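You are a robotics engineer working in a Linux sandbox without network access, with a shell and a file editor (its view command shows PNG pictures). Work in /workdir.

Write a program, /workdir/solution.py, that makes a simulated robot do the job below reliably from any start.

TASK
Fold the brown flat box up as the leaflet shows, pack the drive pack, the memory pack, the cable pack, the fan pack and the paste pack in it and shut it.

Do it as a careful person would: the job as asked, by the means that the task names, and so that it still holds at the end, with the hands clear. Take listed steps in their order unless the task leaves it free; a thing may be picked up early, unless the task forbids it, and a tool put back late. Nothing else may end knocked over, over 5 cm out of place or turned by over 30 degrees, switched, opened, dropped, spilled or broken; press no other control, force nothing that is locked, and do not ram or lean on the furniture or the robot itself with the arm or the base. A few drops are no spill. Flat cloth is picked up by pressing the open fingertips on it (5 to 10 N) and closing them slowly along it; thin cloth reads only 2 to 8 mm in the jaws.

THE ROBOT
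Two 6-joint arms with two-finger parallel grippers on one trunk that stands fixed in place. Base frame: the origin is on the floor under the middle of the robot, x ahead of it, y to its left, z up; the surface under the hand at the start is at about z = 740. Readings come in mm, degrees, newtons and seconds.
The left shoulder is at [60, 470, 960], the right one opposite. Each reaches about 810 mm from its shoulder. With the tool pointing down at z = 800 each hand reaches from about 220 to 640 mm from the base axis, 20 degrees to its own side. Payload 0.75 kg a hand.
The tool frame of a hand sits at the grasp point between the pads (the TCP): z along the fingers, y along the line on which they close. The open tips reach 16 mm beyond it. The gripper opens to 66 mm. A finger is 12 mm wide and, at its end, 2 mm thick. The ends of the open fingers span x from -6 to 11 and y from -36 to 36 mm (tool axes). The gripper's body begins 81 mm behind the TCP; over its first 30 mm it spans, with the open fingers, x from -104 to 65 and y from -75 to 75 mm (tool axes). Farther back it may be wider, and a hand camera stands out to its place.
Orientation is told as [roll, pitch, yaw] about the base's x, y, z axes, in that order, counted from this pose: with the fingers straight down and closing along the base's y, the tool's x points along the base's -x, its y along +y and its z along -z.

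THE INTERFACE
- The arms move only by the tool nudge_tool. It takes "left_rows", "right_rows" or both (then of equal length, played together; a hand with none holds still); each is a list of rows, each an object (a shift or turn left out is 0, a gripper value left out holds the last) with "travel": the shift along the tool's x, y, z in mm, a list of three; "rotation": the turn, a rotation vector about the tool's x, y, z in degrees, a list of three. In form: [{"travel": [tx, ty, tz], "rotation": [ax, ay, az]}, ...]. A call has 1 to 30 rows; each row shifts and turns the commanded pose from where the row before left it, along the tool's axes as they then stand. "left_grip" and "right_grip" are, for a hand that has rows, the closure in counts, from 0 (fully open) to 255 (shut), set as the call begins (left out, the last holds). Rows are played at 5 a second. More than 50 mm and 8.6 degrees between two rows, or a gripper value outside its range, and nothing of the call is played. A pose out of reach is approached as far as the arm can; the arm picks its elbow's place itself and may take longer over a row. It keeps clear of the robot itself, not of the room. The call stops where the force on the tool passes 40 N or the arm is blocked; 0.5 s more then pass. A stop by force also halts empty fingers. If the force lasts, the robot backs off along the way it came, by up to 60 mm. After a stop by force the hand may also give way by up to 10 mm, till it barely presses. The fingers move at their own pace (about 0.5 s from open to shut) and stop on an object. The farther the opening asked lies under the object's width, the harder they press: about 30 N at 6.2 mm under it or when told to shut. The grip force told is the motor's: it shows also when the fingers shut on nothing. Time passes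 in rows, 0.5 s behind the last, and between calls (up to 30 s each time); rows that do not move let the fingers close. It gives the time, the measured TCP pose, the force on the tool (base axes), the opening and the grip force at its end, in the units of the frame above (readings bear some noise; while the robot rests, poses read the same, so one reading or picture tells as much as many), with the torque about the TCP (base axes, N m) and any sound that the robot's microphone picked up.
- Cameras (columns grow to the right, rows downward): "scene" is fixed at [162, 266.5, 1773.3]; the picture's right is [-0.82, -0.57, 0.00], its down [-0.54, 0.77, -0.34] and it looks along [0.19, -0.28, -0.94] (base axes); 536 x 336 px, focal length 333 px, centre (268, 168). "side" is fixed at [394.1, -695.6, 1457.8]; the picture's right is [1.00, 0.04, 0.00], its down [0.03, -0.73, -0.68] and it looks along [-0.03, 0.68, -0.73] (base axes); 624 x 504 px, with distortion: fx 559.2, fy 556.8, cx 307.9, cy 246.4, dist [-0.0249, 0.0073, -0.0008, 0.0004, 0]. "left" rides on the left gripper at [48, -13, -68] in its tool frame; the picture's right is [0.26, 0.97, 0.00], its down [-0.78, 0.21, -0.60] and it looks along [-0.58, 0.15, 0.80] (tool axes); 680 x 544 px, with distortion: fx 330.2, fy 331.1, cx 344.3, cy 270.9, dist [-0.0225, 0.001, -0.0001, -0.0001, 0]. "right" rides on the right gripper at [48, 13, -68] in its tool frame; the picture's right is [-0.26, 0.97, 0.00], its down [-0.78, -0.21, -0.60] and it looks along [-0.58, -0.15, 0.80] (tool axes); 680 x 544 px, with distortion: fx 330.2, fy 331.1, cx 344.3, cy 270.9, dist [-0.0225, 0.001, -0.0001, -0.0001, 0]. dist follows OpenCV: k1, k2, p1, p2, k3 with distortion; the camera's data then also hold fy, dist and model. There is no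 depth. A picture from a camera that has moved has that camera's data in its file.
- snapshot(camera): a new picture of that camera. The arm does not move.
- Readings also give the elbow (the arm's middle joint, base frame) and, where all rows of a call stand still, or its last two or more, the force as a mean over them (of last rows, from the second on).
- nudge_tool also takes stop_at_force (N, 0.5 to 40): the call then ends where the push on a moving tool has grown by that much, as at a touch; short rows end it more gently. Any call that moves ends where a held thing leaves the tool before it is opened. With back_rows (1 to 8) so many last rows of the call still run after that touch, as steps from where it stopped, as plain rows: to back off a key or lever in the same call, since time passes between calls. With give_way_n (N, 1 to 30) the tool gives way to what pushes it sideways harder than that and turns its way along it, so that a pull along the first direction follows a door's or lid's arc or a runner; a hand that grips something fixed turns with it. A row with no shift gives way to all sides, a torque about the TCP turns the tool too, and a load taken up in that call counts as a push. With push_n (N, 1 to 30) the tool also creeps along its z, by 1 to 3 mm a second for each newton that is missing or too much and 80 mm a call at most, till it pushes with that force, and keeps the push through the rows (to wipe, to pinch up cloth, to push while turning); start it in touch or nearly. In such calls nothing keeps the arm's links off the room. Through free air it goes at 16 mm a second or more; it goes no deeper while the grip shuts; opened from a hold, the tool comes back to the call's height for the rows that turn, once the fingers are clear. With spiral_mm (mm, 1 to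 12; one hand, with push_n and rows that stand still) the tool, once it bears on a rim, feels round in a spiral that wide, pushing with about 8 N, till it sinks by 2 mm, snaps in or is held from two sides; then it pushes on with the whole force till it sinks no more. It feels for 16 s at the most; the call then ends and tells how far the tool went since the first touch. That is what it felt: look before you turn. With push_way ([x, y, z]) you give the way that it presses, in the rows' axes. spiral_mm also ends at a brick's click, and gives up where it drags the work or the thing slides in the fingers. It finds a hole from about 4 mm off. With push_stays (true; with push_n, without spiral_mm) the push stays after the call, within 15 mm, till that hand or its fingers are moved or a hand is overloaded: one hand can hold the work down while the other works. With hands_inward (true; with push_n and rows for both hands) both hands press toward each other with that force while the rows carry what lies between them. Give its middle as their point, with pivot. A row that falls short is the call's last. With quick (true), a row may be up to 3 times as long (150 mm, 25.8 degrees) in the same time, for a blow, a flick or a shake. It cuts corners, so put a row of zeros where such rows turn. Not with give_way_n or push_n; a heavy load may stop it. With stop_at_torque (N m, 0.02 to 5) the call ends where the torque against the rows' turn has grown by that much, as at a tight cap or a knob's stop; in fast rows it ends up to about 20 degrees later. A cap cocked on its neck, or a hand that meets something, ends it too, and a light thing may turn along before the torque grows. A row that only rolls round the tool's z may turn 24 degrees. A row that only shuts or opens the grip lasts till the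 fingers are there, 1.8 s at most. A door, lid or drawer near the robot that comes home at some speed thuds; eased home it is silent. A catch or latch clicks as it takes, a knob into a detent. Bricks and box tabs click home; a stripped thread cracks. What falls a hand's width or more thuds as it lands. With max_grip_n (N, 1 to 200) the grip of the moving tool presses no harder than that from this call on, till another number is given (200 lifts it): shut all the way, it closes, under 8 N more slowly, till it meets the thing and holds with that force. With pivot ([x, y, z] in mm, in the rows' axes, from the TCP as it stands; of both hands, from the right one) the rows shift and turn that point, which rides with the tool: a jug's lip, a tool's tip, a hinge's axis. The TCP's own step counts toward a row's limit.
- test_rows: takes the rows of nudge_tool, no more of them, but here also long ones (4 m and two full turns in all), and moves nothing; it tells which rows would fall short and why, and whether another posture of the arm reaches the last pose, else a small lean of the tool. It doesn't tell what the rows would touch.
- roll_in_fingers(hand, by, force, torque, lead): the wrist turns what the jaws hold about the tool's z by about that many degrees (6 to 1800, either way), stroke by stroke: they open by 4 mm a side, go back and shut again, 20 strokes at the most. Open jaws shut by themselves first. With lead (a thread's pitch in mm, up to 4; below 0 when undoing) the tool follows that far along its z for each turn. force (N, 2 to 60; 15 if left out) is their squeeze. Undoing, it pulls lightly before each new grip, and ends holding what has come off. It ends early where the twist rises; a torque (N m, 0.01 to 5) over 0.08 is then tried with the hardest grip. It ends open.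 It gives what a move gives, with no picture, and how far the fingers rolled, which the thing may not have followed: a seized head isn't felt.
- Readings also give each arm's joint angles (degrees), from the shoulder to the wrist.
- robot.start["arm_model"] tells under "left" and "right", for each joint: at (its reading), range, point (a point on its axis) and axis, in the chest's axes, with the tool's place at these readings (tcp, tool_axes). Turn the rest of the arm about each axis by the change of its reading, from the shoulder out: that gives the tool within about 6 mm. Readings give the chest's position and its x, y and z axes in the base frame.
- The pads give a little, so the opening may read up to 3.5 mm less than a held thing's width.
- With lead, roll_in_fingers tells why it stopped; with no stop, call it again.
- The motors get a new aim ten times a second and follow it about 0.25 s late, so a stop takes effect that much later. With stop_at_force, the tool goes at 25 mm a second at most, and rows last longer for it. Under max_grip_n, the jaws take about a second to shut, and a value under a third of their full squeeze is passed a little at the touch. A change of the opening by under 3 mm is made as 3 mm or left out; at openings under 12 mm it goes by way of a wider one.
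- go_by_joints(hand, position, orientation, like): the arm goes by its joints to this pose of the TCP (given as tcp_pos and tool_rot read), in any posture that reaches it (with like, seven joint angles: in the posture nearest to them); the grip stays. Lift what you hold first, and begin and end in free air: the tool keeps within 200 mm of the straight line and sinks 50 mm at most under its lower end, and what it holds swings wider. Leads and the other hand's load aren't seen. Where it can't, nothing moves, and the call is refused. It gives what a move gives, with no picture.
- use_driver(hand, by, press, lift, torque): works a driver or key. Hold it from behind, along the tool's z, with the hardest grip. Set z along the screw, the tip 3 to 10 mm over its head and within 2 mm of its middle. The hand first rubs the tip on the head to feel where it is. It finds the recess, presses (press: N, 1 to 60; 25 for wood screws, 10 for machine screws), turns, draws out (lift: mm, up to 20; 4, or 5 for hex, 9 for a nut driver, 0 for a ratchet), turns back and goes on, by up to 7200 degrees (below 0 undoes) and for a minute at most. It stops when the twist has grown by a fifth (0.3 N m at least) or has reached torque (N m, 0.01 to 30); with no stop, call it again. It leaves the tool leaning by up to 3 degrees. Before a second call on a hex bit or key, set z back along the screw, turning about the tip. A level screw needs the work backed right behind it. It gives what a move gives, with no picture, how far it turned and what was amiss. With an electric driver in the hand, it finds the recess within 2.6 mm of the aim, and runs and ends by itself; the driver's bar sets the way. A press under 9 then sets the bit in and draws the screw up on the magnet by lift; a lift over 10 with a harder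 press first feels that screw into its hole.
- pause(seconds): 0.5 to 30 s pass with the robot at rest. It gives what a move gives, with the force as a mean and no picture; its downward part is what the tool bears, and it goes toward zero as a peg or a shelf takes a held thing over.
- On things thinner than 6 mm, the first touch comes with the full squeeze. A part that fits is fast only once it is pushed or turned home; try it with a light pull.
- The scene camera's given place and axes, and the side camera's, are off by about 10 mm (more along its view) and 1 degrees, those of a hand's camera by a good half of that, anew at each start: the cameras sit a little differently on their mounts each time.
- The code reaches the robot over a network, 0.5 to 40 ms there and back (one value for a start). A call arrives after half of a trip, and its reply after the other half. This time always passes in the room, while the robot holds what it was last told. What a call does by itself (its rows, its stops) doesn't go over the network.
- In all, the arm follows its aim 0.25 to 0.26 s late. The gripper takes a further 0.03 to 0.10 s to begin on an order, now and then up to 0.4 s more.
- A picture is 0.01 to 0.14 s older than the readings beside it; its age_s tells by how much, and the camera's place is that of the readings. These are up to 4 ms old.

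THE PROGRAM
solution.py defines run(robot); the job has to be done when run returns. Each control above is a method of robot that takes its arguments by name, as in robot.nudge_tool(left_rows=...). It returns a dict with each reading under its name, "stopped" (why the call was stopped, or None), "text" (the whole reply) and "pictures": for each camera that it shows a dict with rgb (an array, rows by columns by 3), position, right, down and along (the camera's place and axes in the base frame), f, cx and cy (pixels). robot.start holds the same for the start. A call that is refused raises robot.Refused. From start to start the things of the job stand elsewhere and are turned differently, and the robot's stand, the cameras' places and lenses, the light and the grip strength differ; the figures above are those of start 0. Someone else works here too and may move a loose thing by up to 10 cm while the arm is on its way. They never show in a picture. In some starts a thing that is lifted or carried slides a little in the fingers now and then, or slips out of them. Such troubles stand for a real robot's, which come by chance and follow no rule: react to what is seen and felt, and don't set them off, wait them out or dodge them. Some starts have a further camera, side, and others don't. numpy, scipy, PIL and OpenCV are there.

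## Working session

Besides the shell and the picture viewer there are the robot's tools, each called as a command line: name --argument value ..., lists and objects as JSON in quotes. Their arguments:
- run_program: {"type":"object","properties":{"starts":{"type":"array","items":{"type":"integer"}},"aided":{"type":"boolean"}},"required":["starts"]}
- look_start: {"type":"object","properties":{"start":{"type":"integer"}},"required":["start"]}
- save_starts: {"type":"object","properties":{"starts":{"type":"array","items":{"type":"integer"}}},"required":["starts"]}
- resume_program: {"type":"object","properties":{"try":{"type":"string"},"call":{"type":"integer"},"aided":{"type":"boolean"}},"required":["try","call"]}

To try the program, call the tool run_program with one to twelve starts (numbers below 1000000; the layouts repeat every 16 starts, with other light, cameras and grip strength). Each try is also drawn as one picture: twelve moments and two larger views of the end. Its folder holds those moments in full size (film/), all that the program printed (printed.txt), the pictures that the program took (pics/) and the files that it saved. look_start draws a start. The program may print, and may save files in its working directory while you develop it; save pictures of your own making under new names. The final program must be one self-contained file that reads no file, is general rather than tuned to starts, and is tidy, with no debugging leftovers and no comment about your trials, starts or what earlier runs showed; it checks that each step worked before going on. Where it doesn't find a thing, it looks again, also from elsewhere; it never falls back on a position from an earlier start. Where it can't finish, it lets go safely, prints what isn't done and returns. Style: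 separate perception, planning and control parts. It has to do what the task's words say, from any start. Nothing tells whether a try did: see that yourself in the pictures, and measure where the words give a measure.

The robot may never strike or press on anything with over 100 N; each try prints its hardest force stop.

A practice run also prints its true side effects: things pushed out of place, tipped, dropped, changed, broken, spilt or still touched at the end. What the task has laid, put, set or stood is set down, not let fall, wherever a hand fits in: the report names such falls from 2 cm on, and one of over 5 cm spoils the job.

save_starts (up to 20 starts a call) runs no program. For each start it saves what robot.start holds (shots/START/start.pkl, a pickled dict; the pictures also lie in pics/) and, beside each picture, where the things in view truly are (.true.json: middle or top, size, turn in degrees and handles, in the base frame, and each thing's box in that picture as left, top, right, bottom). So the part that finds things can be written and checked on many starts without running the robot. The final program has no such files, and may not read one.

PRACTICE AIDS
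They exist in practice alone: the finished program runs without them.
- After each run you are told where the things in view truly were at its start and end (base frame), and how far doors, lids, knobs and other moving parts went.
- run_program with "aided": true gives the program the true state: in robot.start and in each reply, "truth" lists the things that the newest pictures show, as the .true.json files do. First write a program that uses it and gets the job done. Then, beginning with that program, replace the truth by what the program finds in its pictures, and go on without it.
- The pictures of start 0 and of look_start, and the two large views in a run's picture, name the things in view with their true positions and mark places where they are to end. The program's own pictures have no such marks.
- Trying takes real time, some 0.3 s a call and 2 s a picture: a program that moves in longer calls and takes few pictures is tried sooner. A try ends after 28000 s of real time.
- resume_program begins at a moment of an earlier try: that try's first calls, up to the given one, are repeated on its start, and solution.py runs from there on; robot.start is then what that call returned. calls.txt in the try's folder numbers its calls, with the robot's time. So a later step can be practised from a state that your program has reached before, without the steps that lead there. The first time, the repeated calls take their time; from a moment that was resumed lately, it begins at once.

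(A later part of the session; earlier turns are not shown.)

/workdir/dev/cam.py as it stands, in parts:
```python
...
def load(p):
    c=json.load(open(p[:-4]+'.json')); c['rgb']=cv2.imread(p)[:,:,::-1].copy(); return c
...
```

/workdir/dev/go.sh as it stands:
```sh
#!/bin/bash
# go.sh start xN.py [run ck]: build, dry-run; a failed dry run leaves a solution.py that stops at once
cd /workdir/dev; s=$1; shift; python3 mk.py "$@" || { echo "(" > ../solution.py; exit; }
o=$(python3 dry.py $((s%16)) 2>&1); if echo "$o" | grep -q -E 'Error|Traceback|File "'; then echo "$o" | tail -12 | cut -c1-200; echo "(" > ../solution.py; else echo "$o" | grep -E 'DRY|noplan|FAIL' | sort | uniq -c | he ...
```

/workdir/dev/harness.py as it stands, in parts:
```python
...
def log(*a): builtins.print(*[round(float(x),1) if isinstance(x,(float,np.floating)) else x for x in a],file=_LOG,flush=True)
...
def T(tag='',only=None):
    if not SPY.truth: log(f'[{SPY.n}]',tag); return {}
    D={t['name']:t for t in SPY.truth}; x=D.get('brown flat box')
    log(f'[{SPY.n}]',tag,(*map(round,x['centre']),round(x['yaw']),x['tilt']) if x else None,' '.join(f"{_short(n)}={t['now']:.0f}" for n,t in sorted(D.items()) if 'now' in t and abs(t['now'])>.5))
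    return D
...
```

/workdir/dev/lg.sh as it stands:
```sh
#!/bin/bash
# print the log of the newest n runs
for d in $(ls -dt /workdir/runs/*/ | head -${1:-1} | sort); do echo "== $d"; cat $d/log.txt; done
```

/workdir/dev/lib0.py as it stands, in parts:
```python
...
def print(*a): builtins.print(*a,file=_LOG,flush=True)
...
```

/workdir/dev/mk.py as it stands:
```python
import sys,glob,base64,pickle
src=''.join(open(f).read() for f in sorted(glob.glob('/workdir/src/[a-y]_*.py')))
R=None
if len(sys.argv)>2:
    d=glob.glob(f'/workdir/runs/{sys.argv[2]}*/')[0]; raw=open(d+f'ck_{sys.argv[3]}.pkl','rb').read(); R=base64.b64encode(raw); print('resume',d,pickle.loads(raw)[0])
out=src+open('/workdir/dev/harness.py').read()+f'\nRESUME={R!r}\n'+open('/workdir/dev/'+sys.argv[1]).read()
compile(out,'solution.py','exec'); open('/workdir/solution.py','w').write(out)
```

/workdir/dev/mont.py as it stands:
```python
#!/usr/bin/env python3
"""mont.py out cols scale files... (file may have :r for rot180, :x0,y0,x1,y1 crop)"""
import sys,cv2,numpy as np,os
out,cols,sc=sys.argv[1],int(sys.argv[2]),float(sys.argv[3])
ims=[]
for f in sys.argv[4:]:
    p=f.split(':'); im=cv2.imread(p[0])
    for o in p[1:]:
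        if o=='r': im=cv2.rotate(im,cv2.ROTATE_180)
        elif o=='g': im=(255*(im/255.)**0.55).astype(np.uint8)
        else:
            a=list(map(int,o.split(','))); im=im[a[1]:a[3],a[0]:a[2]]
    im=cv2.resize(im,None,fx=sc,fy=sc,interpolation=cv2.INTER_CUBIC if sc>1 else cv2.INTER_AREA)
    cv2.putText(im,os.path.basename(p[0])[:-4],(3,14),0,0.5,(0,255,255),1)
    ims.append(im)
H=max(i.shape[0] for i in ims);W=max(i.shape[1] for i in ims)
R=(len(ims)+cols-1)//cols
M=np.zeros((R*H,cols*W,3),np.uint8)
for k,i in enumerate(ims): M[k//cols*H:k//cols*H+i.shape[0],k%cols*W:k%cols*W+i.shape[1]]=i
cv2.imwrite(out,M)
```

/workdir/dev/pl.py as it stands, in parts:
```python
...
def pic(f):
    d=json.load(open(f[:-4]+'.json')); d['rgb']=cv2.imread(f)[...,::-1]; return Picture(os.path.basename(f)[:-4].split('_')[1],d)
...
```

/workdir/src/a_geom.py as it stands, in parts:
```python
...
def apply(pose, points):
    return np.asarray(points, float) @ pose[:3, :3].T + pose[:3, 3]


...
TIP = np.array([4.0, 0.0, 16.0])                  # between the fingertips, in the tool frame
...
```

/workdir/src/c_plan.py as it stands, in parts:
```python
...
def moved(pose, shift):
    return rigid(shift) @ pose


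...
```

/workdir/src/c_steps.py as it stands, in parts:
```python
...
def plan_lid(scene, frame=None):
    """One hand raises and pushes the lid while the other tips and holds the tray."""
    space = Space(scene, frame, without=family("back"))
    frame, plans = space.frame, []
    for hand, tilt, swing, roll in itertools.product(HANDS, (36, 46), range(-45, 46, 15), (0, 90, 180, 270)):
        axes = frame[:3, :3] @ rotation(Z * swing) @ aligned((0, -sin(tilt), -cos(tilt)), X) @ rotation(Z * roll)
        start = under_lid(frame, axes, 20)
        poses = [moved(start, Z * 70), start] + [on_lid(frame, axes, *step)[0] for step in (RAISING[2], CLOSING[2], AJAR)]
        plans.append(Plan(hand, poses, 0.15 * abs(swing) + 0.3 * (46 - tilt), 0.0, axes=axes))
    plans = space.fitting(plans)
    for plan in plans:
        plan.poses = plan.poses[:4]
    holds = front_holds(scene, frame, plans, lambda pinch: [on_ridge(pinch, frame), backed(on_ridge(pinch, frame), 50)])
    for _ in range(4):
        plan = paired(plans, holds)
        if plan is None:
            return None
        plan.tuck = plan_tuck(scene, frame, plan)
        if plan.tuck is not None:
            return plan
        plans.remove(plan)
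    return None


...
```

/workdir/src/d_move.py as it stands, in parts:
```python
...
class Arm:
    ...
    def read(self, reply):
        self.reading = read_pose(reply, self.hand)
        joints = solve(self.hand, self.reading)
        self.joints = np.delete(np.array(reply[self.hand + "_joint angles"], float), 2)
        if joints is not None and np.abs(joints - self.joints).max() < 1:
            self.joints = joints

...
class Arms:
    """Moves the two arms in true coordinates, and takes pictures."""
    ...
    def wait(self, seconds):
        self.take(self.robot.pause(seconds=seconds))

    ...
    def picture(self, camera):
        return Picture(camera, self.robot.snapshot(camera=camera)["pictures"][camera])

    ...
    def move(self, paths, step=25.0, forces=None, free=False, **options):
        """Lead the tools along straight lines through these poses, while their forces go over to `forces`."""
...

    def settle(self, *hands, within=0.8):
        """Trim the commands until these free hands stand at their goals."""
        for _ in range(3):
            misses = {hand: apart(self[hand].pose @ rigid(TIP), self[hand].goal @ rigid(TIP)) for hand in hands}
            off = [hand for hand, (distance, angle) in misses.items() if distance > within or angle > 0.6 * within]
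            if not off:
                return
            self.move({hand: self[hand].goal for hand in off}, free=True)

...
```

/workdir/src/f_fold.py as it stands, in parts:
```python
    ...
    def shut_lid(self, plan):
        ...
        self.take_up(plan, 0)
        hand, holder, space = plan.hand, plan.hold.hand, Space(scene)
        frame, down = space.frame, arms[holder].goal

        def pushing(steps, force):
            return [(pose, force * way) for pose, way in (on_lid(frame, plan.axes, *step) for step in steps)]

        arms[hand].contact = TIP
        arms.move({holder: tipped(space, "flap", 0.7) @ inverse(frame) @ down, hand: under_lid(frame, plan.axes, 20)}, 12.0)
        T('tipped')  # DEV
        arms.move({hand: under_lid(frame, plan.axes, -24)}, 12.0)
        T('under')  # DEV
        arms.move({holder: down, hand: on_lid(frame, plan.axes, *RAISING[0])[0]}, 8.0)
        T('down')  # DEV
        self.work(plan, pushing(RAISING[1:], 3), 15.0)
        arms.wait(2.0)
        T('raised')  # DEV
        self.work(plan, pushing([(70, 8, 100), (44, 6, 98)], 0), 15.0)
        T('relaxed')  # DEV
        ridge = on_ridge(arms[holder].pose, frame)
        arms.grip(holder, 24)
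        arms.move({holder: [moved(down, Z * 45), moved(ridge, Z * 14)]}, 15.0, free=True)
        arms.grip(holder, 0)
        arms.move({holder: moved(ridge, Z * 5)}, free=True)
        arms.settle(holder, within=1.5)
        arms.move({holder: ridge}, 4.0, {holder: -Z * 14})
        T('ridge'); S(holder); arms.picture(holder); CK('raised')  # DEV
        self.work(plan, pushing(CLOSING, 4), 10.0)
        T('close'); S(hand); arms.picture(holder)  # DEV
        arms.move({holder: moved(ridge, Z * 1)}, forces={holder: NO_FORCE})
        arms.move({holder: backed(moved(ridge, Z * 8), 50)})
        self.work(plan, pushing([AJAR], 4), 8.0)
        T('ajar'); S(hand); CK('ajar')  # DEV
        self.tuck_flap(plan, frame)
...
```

```bash
cd /workdir; sed -i 's/start = under_lid(frame, axes, 20)/start = under_lid(frame, axes, 50)/' src/c_steps.py; sed -i 's/hand: under_lid(frame, plan.axes, 20)}/hand: under_lid(frame, plan.axes, 50)}/' src/f_fold.py
cat > dev/x19.py <<'E'
def main(j):
    p=plan_lid(j.scene); j.shut_lid(p); j.arms.wait(15); T('waited'); j.arms.picture('right'); j.arms.picture('left')
E
dev/go.sh 1 x19.py 050 flap
```

```text
resume /workdir/runs/050_start1/ 431
built
```

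resume_program --try "050_start1" --call 431 --aided true

```text
start 1: the program ran to its end; ended at 637 s after 36 calls; force stops 1, the hardest at 40 N; side effects: flat box lid is still touched; flat box flap is still touched; picture: runs/051_start1/film.png
truly, at the start (base frame, mm): brown flat box middle [411.0, -69.0, 741.0], turned -12.0 degrees; drive pack middle [428.0, 339.0, 748.0], turned -74.0 degrees; brown flat box inside top [412.0, -67.0, 743.0], turned -12.0 degrees; memory pack middle [293.0, 329.0, 748.0], turned -3.0 degrees; cable pack middle [481.0, -332.0, 749.0], turned -141.0 degrees; fan pack middle [430.0, -488.0, 749.0], turned 110.0 degrees; paste pack middle [575.0, 380.0, 749.0], turned -101.0 degrees; brown flat box front wall middle [388.0, -180.0, 741.0], turned to -0.0 degrees (shut 90.0, open 0.0); brown flat box wall top middle [381.0, -209.0, 741.0], turned to -0.0 degrees (shut 90.0, open 0.0); brown flat box inner wall middle [375.0, -238.0, 741.0], turned to -0.0 degrees (shut 90.0, open 0.0); brown flat box left front ear middle [263.0, -153.0, 741.0], turned to -0.0 degrees (shut 90.0, open 0.0); brown flat box left lid wing middle [343.0, 175.0, 741.0], turned to 0.0 degrees (shut 90.0, open 0.0); brown flat box right front ear middle [513.0, -206.0, 741.0], turned to -0.0 degrees (shut 90.0, open 0.0); brown flat box left side middle [286.0, -42.0, 741.0], turned to 0.0 degrees (shut 90.0, open 0.0); brown flat box left back ear middle [309.0, 68.0, 741.0], turned to 0.0 degrees (shut 90.0, open 0.0); brown flat box right side middle [537.0, -96.0, 741.0], turned to 0.0 degrees (shut 90.0, open 0.0)
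truly, at the end (base frame, mm): brown flat box middle [405.0, -59.0, 741.0], turned 8.0 degrees; drive pack middle [440.0, 403.0, 748.0], turned -81.0 degrees; brown flat box inside top [405.0, -57.0, 743.0], turned 8.0 degrees; memory pack middle [283.0, 329.0, 748.0], turned -15.0 degrees; cable pack middle [481.0, -332.0, 749.0], turned -141.0 degrees; fan pack middle [430.0, -488.0, 749.0], turned 110.0 degrees; paste pack middle [575.0, 380.0, 749.0], turned -101.0 degrees; brown flat box back wall middle [393.0, 27.0, 768.0], turned to 90.7 degrees (shut 90.0, open 0.0); brown flat box lid flap middle [416.0, -136.0, 851.0], turned to 65.1 degrees (shut 90.0, open 0.0); brown flat box left back ear middle [322.0, 10.0, 769.0], turned to 96.8 degrees (shut 90.0, open 0.0); brown flat box lid middle [404.0, -47.0, 830.0], turned to 63.8 degrees (shut 90.0, open 0.0); brown flat box wall top middle [417.0, -141.0, 795.0], turned to 78.9 degrees (shut 90.0, open 0.0); brown flat box right back ear middle [466.0, 30.0, 769.0], turned to 96.9 degrees (shut 90.0, open 0.0); brown flat box left lid wing middle [312.0, -72.0, 813.0], turned to 98.8 degrees (shut 90.0, open 0.0); brown flat box front wall middle [418.0, -145.0, 768.0], turned to 89.6 degrees (shut 90.0, open 0.0); brown flat box left side middle [304.0, -73.0, 768.0], turned to 88.8 degrees (shut 90.0, open 0.0)
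truly, parts that move: brown flat box front wall turns from 90 (shut) to 0 (open) degrees: -0 at the start, -0 to 90.4 on the way, 89.6 at the end; brown flat box wall top turns from 90 (shut) to 0 (open) degrees: -0 at the start, -0 to 79.2 on the way, 78.9 at the end; brown flat box inner wall turns from 90 (shut) to 0 (open) degrees: -0 at the start, -0 to 101.9 on the way, 100.2 at the end; brown flat box left front ear turns from 90 (shut) to 0 (open) degrees: -0 at the start, -0 to -0 on the way, -0 at the end; brown flat box left lid wing turns from 90 (shut) to 0 (open) degrees: 0 at the start, 0 to 99 on the way, 98.8 at the end; brown flat box right front ear turns from 90 (shut) to 0 (open) degrees: -0 at the start, -0 to -0 on the way, -0 at the end; brown flat box left side turns from 90 (shut) to 0 (open) degrees: 0 at the start, 0 to 88.8 on the way, 88.8 at the end; brown flat box left back ear turns from 90 (shut) to 0 (open) degrees: 0 at the start, 0 to 96.8 on the way, 96.8 at the end
```

```bash
cd /workdir; dev/lg.sh | sed 's/fwall=90 //; s/innerwall=10. //; s/walltop=[78]. *//; s/[-+]fear=90 //g; s/[-+]wing=99 //g; s/[-+]side=89 //g' | cut -c1-200 | grep -v -E 'est| tip '
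```

```text
== /workdir/runs/051_start1/
left room 20.0 pen 0.0 hold front 17.6 0.0
pinch 8.2 32.9
[439] held (402, -51, 742, 8, 0) -bear=96 lid=-2 flap=48 +bear=96 
[440] tipped (404, -54, 758, 8, 11) -bear=96 lid=-2 flap=48 +bear=96 
[441] under (404, -54, 758, 8, 11) lid=-2 flap=48 
[442] down (404, -52, 743, 8, 0) lid=9 flap=55 
[444] raised (405, -54, 743, 8, 0) bwall=89 lid=9 flap=55 
[445] relaxed (404, -54, 742, 8, 0) lid=2 flap=55 
[450] ridge (404, -54, 741, 8, 0) bwall=49 lid=2 flap=55 
CK raised 451 t 611.7 pics 4
[452] close (404, -54, 741, 8, 0) bwall=91 -bear=96 lid=52 flap=55 
[456] ajar (404, -55, 741, 8, 0) bwall=91 -bear=96 lid=65 flap=55 
CK ajar 456 t 619.5 pics 5
[461] astride (404, -55, 741, 8, 0) bwall=91 -bear=96 lid=65 flap=55 
[466] behind (404, -55, 741, 8, 0) bwall=91 -bear=96 lid=64 flap=58 +bear=96 
  !! 467 ['stopped in row 2 (left hand): the force on the tool passed its limit at 40 N (the readings are from after the stop); the commanded pose is now the measured one']
: main(j)
         ~~~~^^^
  File "solution.py", line 1816, in main
    p=plan_lid(j.scene); j.shut_lid(p); j.arms.wait(15); T('waited'); j.arms.picture('right'); j.arms.picture('left')
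                         ~~~~~~~~~~^^^
  File "solution.py", line 1697, in shut_lid
    self.tuck_flap(plan, frame)
    ~~~~~~~~~~~~~~^^^^^^^^^^^^^
  File "solution.py", line 1720, in tuck_flap
    arms.move({hand: stop}, 4.0, {hand: -Z * 18})
    ~~~~~~~~~^^^^^^^^^^^^^^^^^^^^^^^^^^^^^^^^^^^^
  File "solution.py", line 1310, in move
    self.play(aims, **options)
    ~~~~~~~~~^^^^^^^^^^^^^^^^^
  File "solution.py", line 1283, in play
    raise Failed(f"the arms were stopped ({stopped or 'out of reach'})")
<run_path>.Failed: the arms were stopped (stopped in row 2 (left hand): the force on the tool passed its limit at 40 N (the readings are from after the stop); the commanded pose is now the measured on
```

```bash
cd /workdir; python3 - <<'E'
p='/workdir/src/d_move.py'; s=open(p).read()
s=s.replace('''    def settle(self''','''    def press(self, hand, pose, newtons):
        """Set the tool down on something at about this pose, and lean on it from the height at which it comes to rest."""
        arm = self[hand]
        self.move({hand: pose}, 3.0, {hand: -Z * 6})
        arm.goal = moved(pose, Z * np.clip(apply(arm.pose, TIP)[2] - apply(pose, TIP)[2], -4, 8))
        self.move({hand: arm.goal}, forces={hand: -Z * newtons})

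    def settle(self''')
open(p,'w').write(s)
p='/workdir/src/f_fold.py'; s=open(p).read()
s=s.replace("arms.move({hand: stop}, 4.0, {hand: -Z * 18})","arms.press(hand, stop, 14)")
s=s.replace("arms.move({holder: ridge}, 4.0, {holder: -Z * 14})","arms.press(holder, ridge, 14)")
open(p,'w').write(s)
E
dev/go.sh 1 x19.py 050 flap
```

```text
resume /workdir/runs/050_start1/ 431
built
```

resume_program --try "050_start1" --call 431 --aided true

```text
start 1: the program ran to its end; ended at 673 s after 61 calls; force stops 0; side effects: none; picture: runs/052_start1/film.png
truly, at the start (base frame, mm): brown flat box middle [411.0, -69.0, 741.0], turned -12.0 degrees; drive pack middle [428.0, 339.0, 748.0], turned -74.0 degrees; brown flat box inside top [412.0, -67.0, 743.0], turned -12.0 degrees; memory pack middle [293.0, 329.0, 748.0], turned -3.0 degrees; cable pack middle [481.0, -332.0, 749.0], turned -141.0 degrees; fan pack middle [430.0, -488.0, 749.0], turned 110.0 degrees; paste pack middle [575.0, 380.0, 749.0], turned -101.0 degrees; brown flat box front wall middle [388.0, -180.0, 741.0], turned to -0.0 degrees (shut 90.0, open 0.0); brown flat box wall top middle [381.0, -209.0, 741.0], turned to -0.0 degrees (shut 90.0, open 0.0); brown flat box inner wall middle [375.0, -238.0, 741.0], turned to -0.0 degrees (shut 90.0, open 0.0); brown flat box left front ear middle [263.0, -153.0, 741.0], turned to -0.0 degrees (shut 90.0, open 0.0); brown flat box left lid wing middle [343.0, 175.0, 741.0], turned to 0.0 degrees (shut 90.0, open 0.0); brown flat box right front ear middle [513.0, -206.0, 741.0], turned to -0.0 degrees (shut 90.0, open 0.0); brown flat box left side middle [286.0, -42.0, 741.0], turned to 0.0 degrees (shut 90.0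, open 0.0); brown flat box left back ear middle [309.0, 68.0, 741.0], turned to 0.0 degrees (shut 90.0, open 0.0); brown flat box right side middle [537.0, -96.0, 741.0], turned to 0.0 degrees (shut 90.0, open 0.0)
truly, at the end (base frame, mm): brown flat box middle [401.0, -62.0, 742.0], turned 8.0 degrees; drive pack middle [440.0, 403.0, 748.0], turned -81.0 degrees; brown flat box inside top [401.0, -61.0, 743.0], turned 8.0 degrees; memory pack middle [283.0, 329.0, 748.0], turned -15.0 degrees; cable pack middle [481.0, -332.0, 749.0], turned -141.0 degrees; fan pack middle [430.0, -488.0, 749.0], turned 110.0 degrees; paste pack middle [575.0, 380.0, 749.0], turned -101.0 degrees; brown flat box back wall middle [389.0, 24.0, 768.0], turned to 88.2 degrees (shut 90.0, open 0.0); brown flat box right back ear middle [461.0, 28.0, 768.0], turned to 94.4 degrees (shut 90.0, open 0.0); brown flat box lid middle [400.0, -56.0, 793.0], turned to 92.7 degrees (shut 90.0, open 0.0); brown flat box left lid wing middle [307.0, -72.0, 773.0], turned to 98.8 degrees (shut 90.0, open 0.0); brown flat box left side middle [300.0, -76.0, 768.0], turned to 89.8 degrees (shut 90.0, open 0.0); brown flat box wall top middle [412.0, -145.0, 795.0], turned to 78.9 degrees (shut 90.0, open 0.0); brown flat box right lid wing middle [493.0, -46.0, 773.0], turned to 98.9 degrees (shut 90.0, open 0.0); brown flat box right side middle [501.0, -48.0, 768.0], turned to 89.8 degrees (shut 90.0, open 0.0); brown flat box lid flap middle [411.0, -137.0, 770.0], turned to 87.2 degrees (shut 90.0, open 0.0)
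truly, parts that move: brown flat box front wall turns from 90 (shut) to 0 (open) degrees: -0 at the start, -0 to 90.2 on the way, 89.6 at the end; brown flat box wall top turns from 90 (shut) to 0 (open) degrees: -0 at the start, -0 to 79.3 on the way, 78.9 at the end; brown flat box inner wall turns from 90 (shut) to 0 (open) degrees: -0 at the start, -0 to 101.7 on the way, 100.1 at the end; brown flat box left front ear turns from 90 (shut) to 0 (open) degrees: -0 at the start, -0 to -0 on the way, -0 at the end; brown flat box left lid wing turns from 90 (shut) to 0 (open) degrees: 0 at the start, 0 to 99 on the way, 98.8 at the end; brown flat box right front ear turns from 90 (shut) to 0 (open) degrees: -0 at the start, -0 to -0 on the way, -0 at the end; brown flat box left side turns from 90 (shut) to 0 (open) degrees: 0 at the start, 0 to 89.8 on the way, 89.8 at the end; brown flat box left back ear turns from 90 (shut) to 0 (open) degrees: 0 at the start, 0 to 97.6 on the way, 94.4 at the end
```

```bash
cd /workdir; dev/lg.sh | sed 's/fwall=90 //; s/innerwall=10. //; s/walltop=[78]. *//; s/[-+]fear=90 //g; s/[-+]wing=99 //g; s/[-+]side=89 //g' | cut -c1-200 | sed -n '/astride/,$p'
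```

```text
[463] astride (402, -55, 741, 8, 0) bwall=91 lid=66 flap=54 +bear=96 
      r tip [-25.9 -87.4 113.4] err [-0.9 -1.6 -1.6] rot [-0.3  0.1 -0.5] F [0 1 4] w 44.7 0.0
[468] behind (401, -54, 741, 8, 0) bwall=91 -bear=96 lid=65 flap=54 +bear=96 
      l tip [-20.7  97.9   8.1] err [3.  0.5 0.1] rot [-0.  -0.1  0.3] F [ 7 -7 -1] w 0.0 25.3
[470] stop (401, -55, 741, 8, 0) bwall=91 -bear=96 lid=65 flap=55 +bear=96 
      l tip [-20.3  99.    4.7] err [ 3.4  1.6 -1.6] rot [-0.1 -0.5  0.2] F [ 0  6 20] w 0.0 25.3
CK stop 471 t 638.7 pics 6
[472] bent (401, -55, 741, 8, 0) bwall=91 -bear=96 lid=66 flap=93 +bear=96 
      r tip [-25.6 -78.  103.1] err [-0.6 -0.3  1.7] rot [-0.1  0.1 -0.1] F [4 4 0] w 44.9 0.9
[473] tuck (402, -55, 741, 8, 0) bwall=91 -bear=96 lid=69 flap=104 +bear=96 
      r tip [-25.5 -76.6  92.8] err [-0.5 -3.4 -3.4] rot [-0.7  0.6 -0.4] F [ 0 -1  4] w 45.0 1.5
extra 2.4
[474] tuck (402, -55, 741, 8, 0) bwall=91 -bear=96 lid=71 flap=112 +bear=96 
      r tip [-25.5 -74.9  87.6] err [-0.5 -6.7 -5. ] rot [-0.8  0.9 -0.7] F [-5 -8  4] w 45.1 1.5
extra 5.4
[475] tuck (402, -55, 741, 8, 0) bwall=91 -bear=96 lid=70 flap=122 +bear=96 
      r tip [-24.8 -69.5  84.1] err [ 0.2 -4.1 -3. ] rot [-0.4  0.4 -0.5] F [ 1 -2  4] w 45.1 1.3
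extra 4.5
[476] tuck (402, -55, 741, 8, 0) bwall=91 -bear=96 lid=72 flap=122 +bear=96 
      r tip [-25.  -70.1  78.9] err [ 0.  -2.8 -2.8] rot [-0.5  0.7 -0.5] F [2 1 2] w 45.1 1.0
extra 3.3
[477] tuck (402, -56, 741, 8, 0) bwall=91 -bear=96 lid=75 flap=122 +bear=96 
      r tip [-25.  -71.5  70.9] err [ 0.  -1.9 -2.6] rot [-0.7  0.4 -0.3] F [ 0 -1  4] w 45.0 0.9
extra 2.3
[478] tuck (401, -55, 741, 8, 0) bwall=91 -bear=96 lid=79 flap=121 +bear=96 
      r tip [-26.4 -72.2  59.8] err [-1.4 -0.9 -2.7] rot [-0.3  0.4 -0. ] F [2 0 4] w 45.2 1.8
extra 1.3
[480] tuck (401, -62, 741, 8, 0) bwall=91 -bear=96 lid=81 flap=109 +bear=96 
      r tip [-26.7 -84.9  66. ] err [-1.7  4.  -0.5] rot [ 1.  -0.1 -0.4] F [-4 -4  3] w 47.4 8.3
[481] tuck (401, -62, 741, 8, 0) bwall=90 -bear=98 lid=92 flap=88 +bear=98 
      r tip [-27.3 -87.8  63.2] err [-2.3  1.1 -3.4] rot [ 0.4  0.3 -0.1] F [-8 -6  9] w 44.3 0.1
[482] tuck (401, -62, 741, 8, 0) bwall=90 -bear=96 -side=90 lid=93 flap=87 
      r tip [-27.7 -87.   62.8] err [-2.7  1.9 -3.7] rot [ 0.5  0.  -0.5] F [-4 -5 18] w 44.1 0.1
CK tucked 483 t 650.7 pics 8
[485] off (401, -62, 742, 8, 0) bwall=88 -bear=94 lid=93 flap=87 +bear=94 
[489] free (401, -62, 742, 8, 0) bwall=88 -bear=94 -side=90 lid=93 +bear=94 +side=90 
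[490] waited (401, -62, 742, 8, 0) bwall=88 -bear=94 -side=90 lid=93 +bear=94 +side=90 
```

```bash
cd /workdir
ls runs/052*/pics runs/043*/pics runs/033*/pics | grep png | tr '\n' ' '; ls runs/052*/film
```

```text
100_left.png 110_scene.png 111_left.png 113_left.png 114_right.png 120_left.png 131_left.png 132_scene.png 134_left.png 135_right.png 142_left.png 153_left.png 154_scene.png 156_left.png 157_right.png 161_right.png 172_right.png 173_scene.png 175_left.png 176_right.png 183_right.png 193_right.png 194_scene.png 196_left.png 197_right.png 201_right.png 203_right.png 226_right.png 227_scene.png 385_left.png 387_left.png 388_right.png 392_left.png 402_left.png 403_scene.png 405_left.png 406_right.png 412_left.png 422_left.png 423_scene.png 425_left.png 426_right.png 429_left.png 438_right.png 441_right.png 452_right.png 457_right.png 458_left.png 496_scene.png 498_left.png 499_right.png 503_left.png 517_right.png 520_right.png 537_right.png 545_right.png 550_right.png 558_right.png 559_left.png 00_582s.png
01_582s.png
02_582s.png
03_582s.png
04_582s.png
05_617s.png
06_617s.png
07_650s.png
08_650s.png
09_650s.png
10_673s.png
11_673s.png
```

```bash
cd /workdir; python3 dev/mont.py v/a.png 3 0.75 runs/033*/pics/110_scene.png runs/033*/pics/131_left.png runs/033*/pics/134_left.png runs/033*/pics/175_left.png runs/033*/pics/176_right.png runs/043*/pics/425_left.png runs/052*/pics/496_scene.png runs/052*/pics/558_right.png runs/052*/pics/559_left.png
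```

```text
(no output)
```

View /workdir/v/a.png

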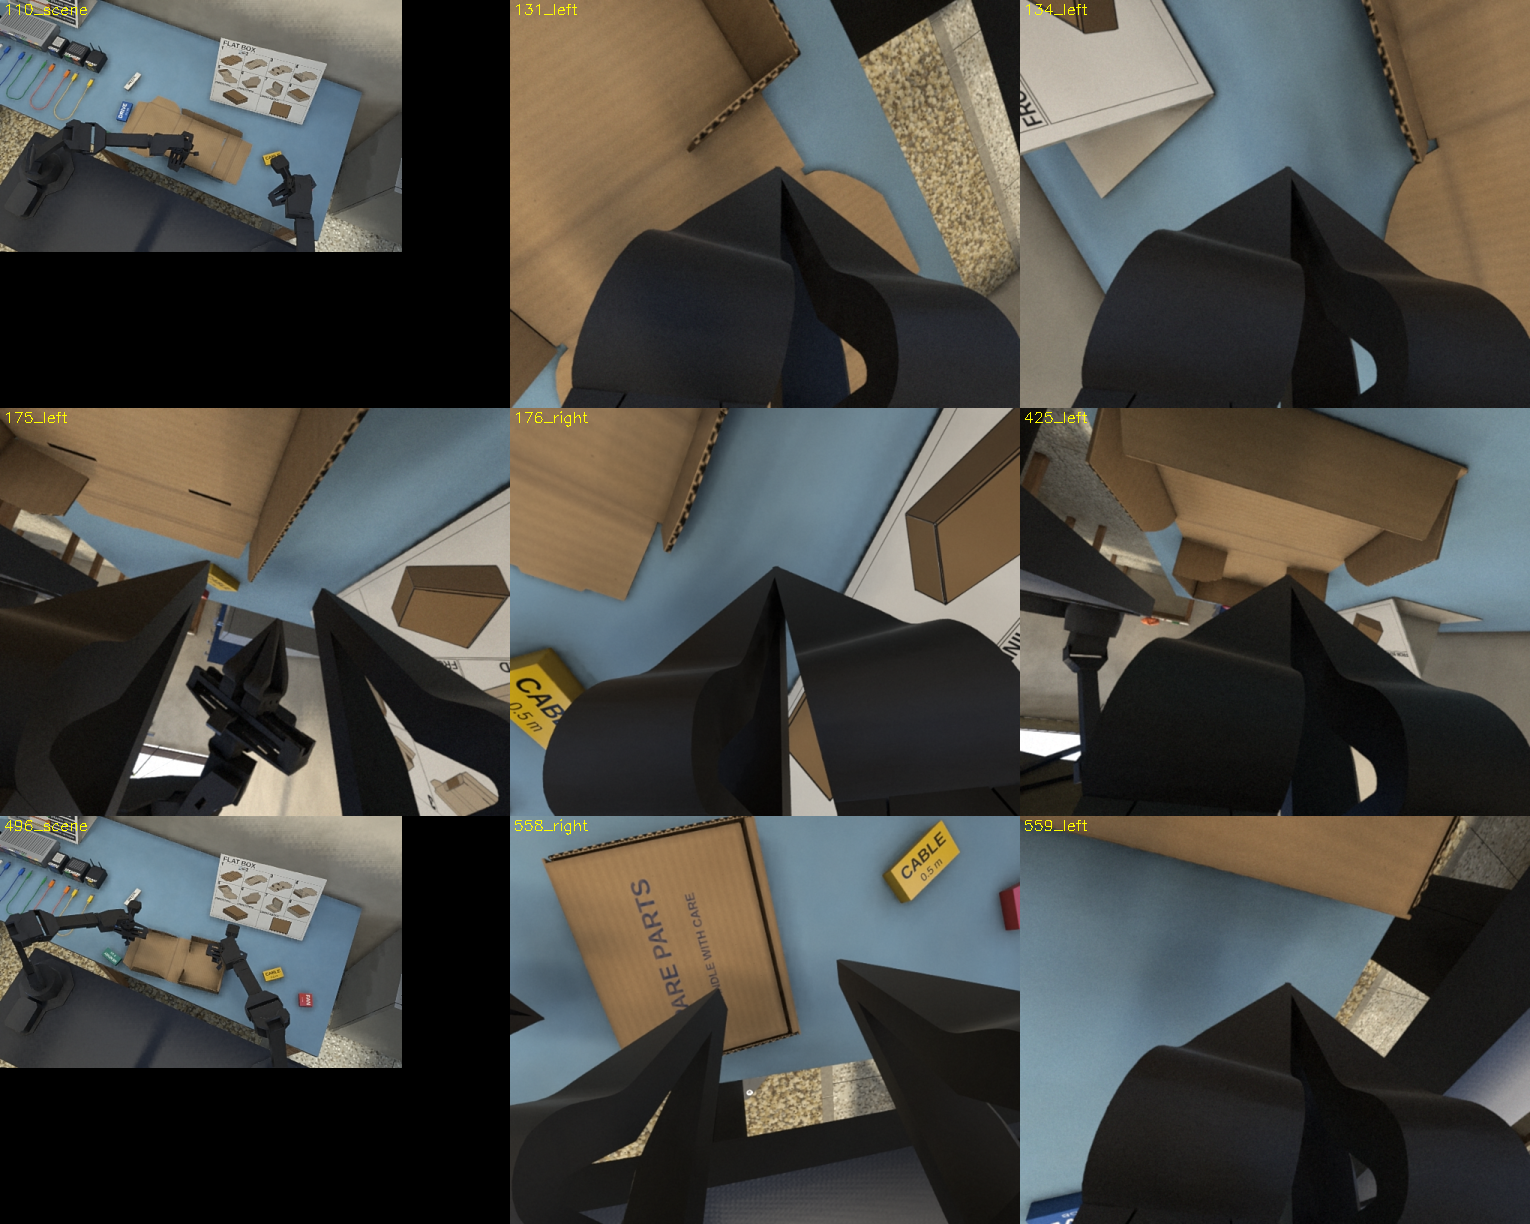

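```bash
cd /workdir; python3 dev/mont.py v/a.png 4 0.92 $(for k in $(seq 0 15); do echo shots/$k/pics/000_scene.png; done)
```

```text
(no output)
```

View /workdir/v/a.png

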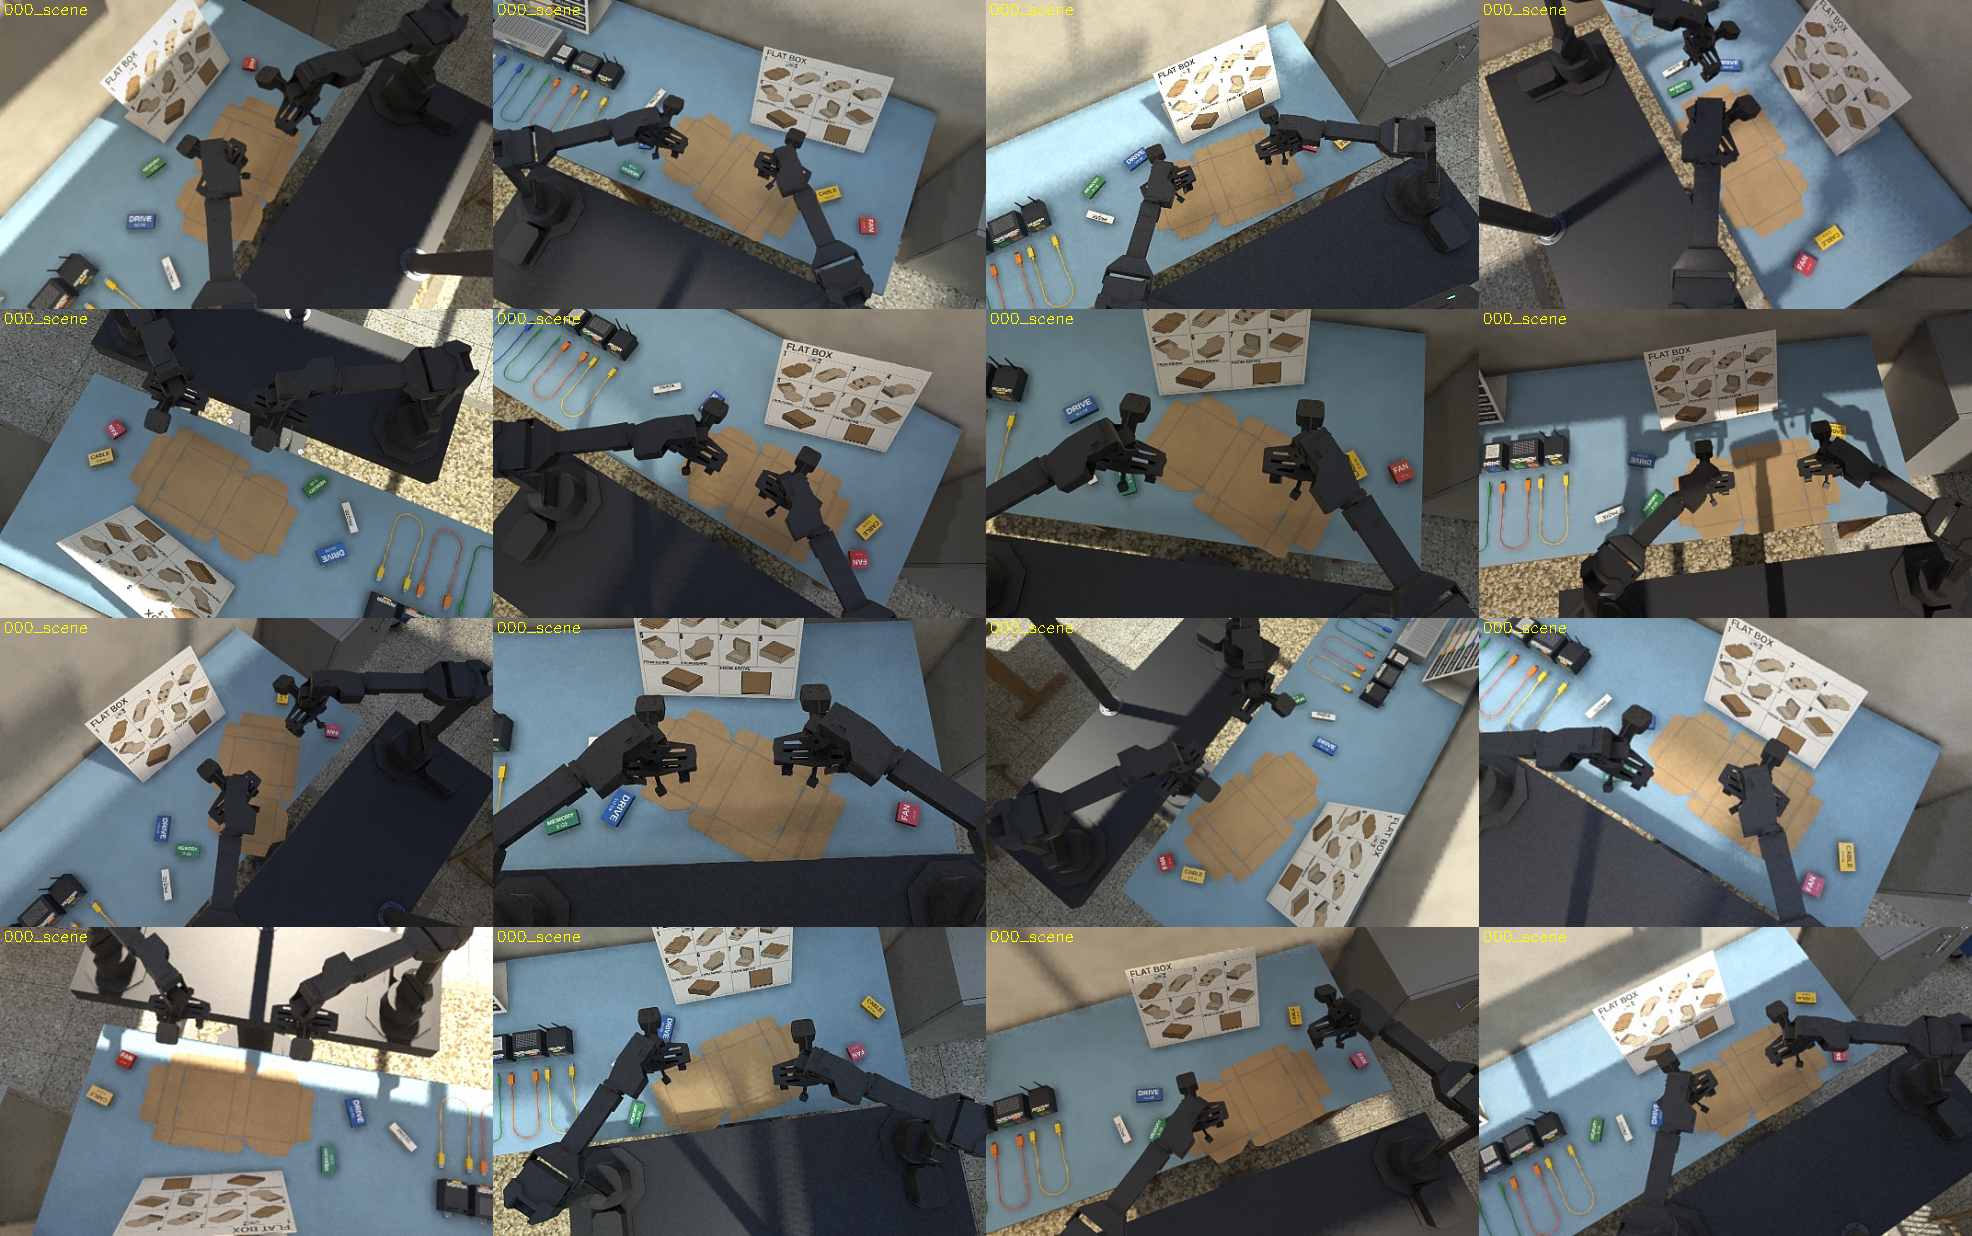

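```bash
cd /workdir; cat > /tmp/c.py <<'E'
exec(open('/workdir/dev/pl.py').read())
np.set_printoptions(precision=2)
R={}
for k in range(16):
    for cam in ('scene','left','right'):
        p=pic(f'/workdir/shots/{k}/pics/000_{cam}.png'); th=json.load(open(f'/workdir/shots/{k}/pics/000_{cam}.true.json'))['things']
        L=np.log(p.rgb+4); ch=np.stack([L[...,0]-L[...,1],L[...,2]-L[...,1]],-1)
        for t in th:
            if not (t['name'].endswith('pack') or t['name']=='brown flat box'): continue
            key=[q for q in t if 'box' in q or 'pix' in q][0]; l,tp,r,b=t[key]
            if l<5 or tp<5 or r>p.size[0]-5 or b>p.size[1]-5: continue
            cx,cy=(l+r)//2,(tp+b)//2; m=np.zeros(p.size[::-1],np.uint8); cv2.ellipse(m,(int(cx),int(cy)),(int((r-l)*.25)+1,int((b-tp)*.25)+1),0,0,360,1,-1)
            g=np.zeros_like(m); d=(r-l+b-tp)//5+2; g[max(int(tp-d),0):int(b+d),max(int(l-d),0):int(r+d)]=1; g[int(tp):int(b),int(l):int(r)]=0
            blue=(g>0)&(ch[...,1]-ch[...,0]>.2)&(p.rgb.max(2)>50)
            if blue.sum()<.4*g.sum() or np.median(p.rgb.max(2)[m>0])<50: continue
            tc=np.median(ch[blue],0); 
            R.setdefault(t['name'],[]).append([*(np.median(ch[m>0],0)-tc),np.median(L[...,1][m>0])-np.median(L[...,1][blue]),*tc,cam!='scene'])
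for n,v in R.items():
    v=np.array(v); print(n,len(v),'p5',np.percentile(v,5,0)[:5],'med',np.median(v,0)[:5],'p95',np.percentile(v,95,0)[:5])
import pickle; pickle.dump(R,open('/tmp/col.pkl','wb'))
im=np.full((800,1000,3),255,np.uint8); C={'drive':(255,0,0),'memory':(0,160,0),'cable':(0,200,220),'fan':(0,0,255),'paste':(0,0,0),'brown':(30,90,160)}
P=lambda a,b:(int(400+a*250),int(300-b*250))
for a in np.arange(-1.5,2.5,.5): cv2.line(im,P(a,-2),P(a,1.2),(220,220,220)); cv2.line(im,P(-1.6,a-.5),P(2.4,a-.5),(220,220,220))
cv2.drawMarker(im,P(0,0),(200,150,0))
for n,v in R.items():
    for r in v: cv2.circle(im,P(*r[:2]),4,C[n.split()[0]],-1 if r[5] else 1)
cv2.imwrite('/workdir/v/a.png',im)
E
python3 /tmp/c.py; python3 - <<'E'
import cv2
a=cv2.resize(cv2.imread('/workdir/shots/0/pics/000_side.png'),None,fx=1.5,fy=1.5,interpolation=cv2.INTER_CUBIC)
b=cv2.resize(cv2.imread('/workdir/shots/0/pics/000_scene.png'),None,fx=2.25,fy=2.25,interpolation=cv2.INTER_CUBIC)
cv2.imwrite('/workdir/v/b.png',cv2.hconcat([a,b[:,:700]]))
E
```

```text
Traceback (most recent call last):
  File "/tmp/c.py", line 10, in <module>
    key=[q for q in t if 'box' in q or 'pix' in q][0]; l,tp,r,b=t[key]
        ~~~~~~~~~~~~~~~~~~~~~~~~~~~~~~~~~~~~~~~~~~^^^
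IndexError: list index out of range
```

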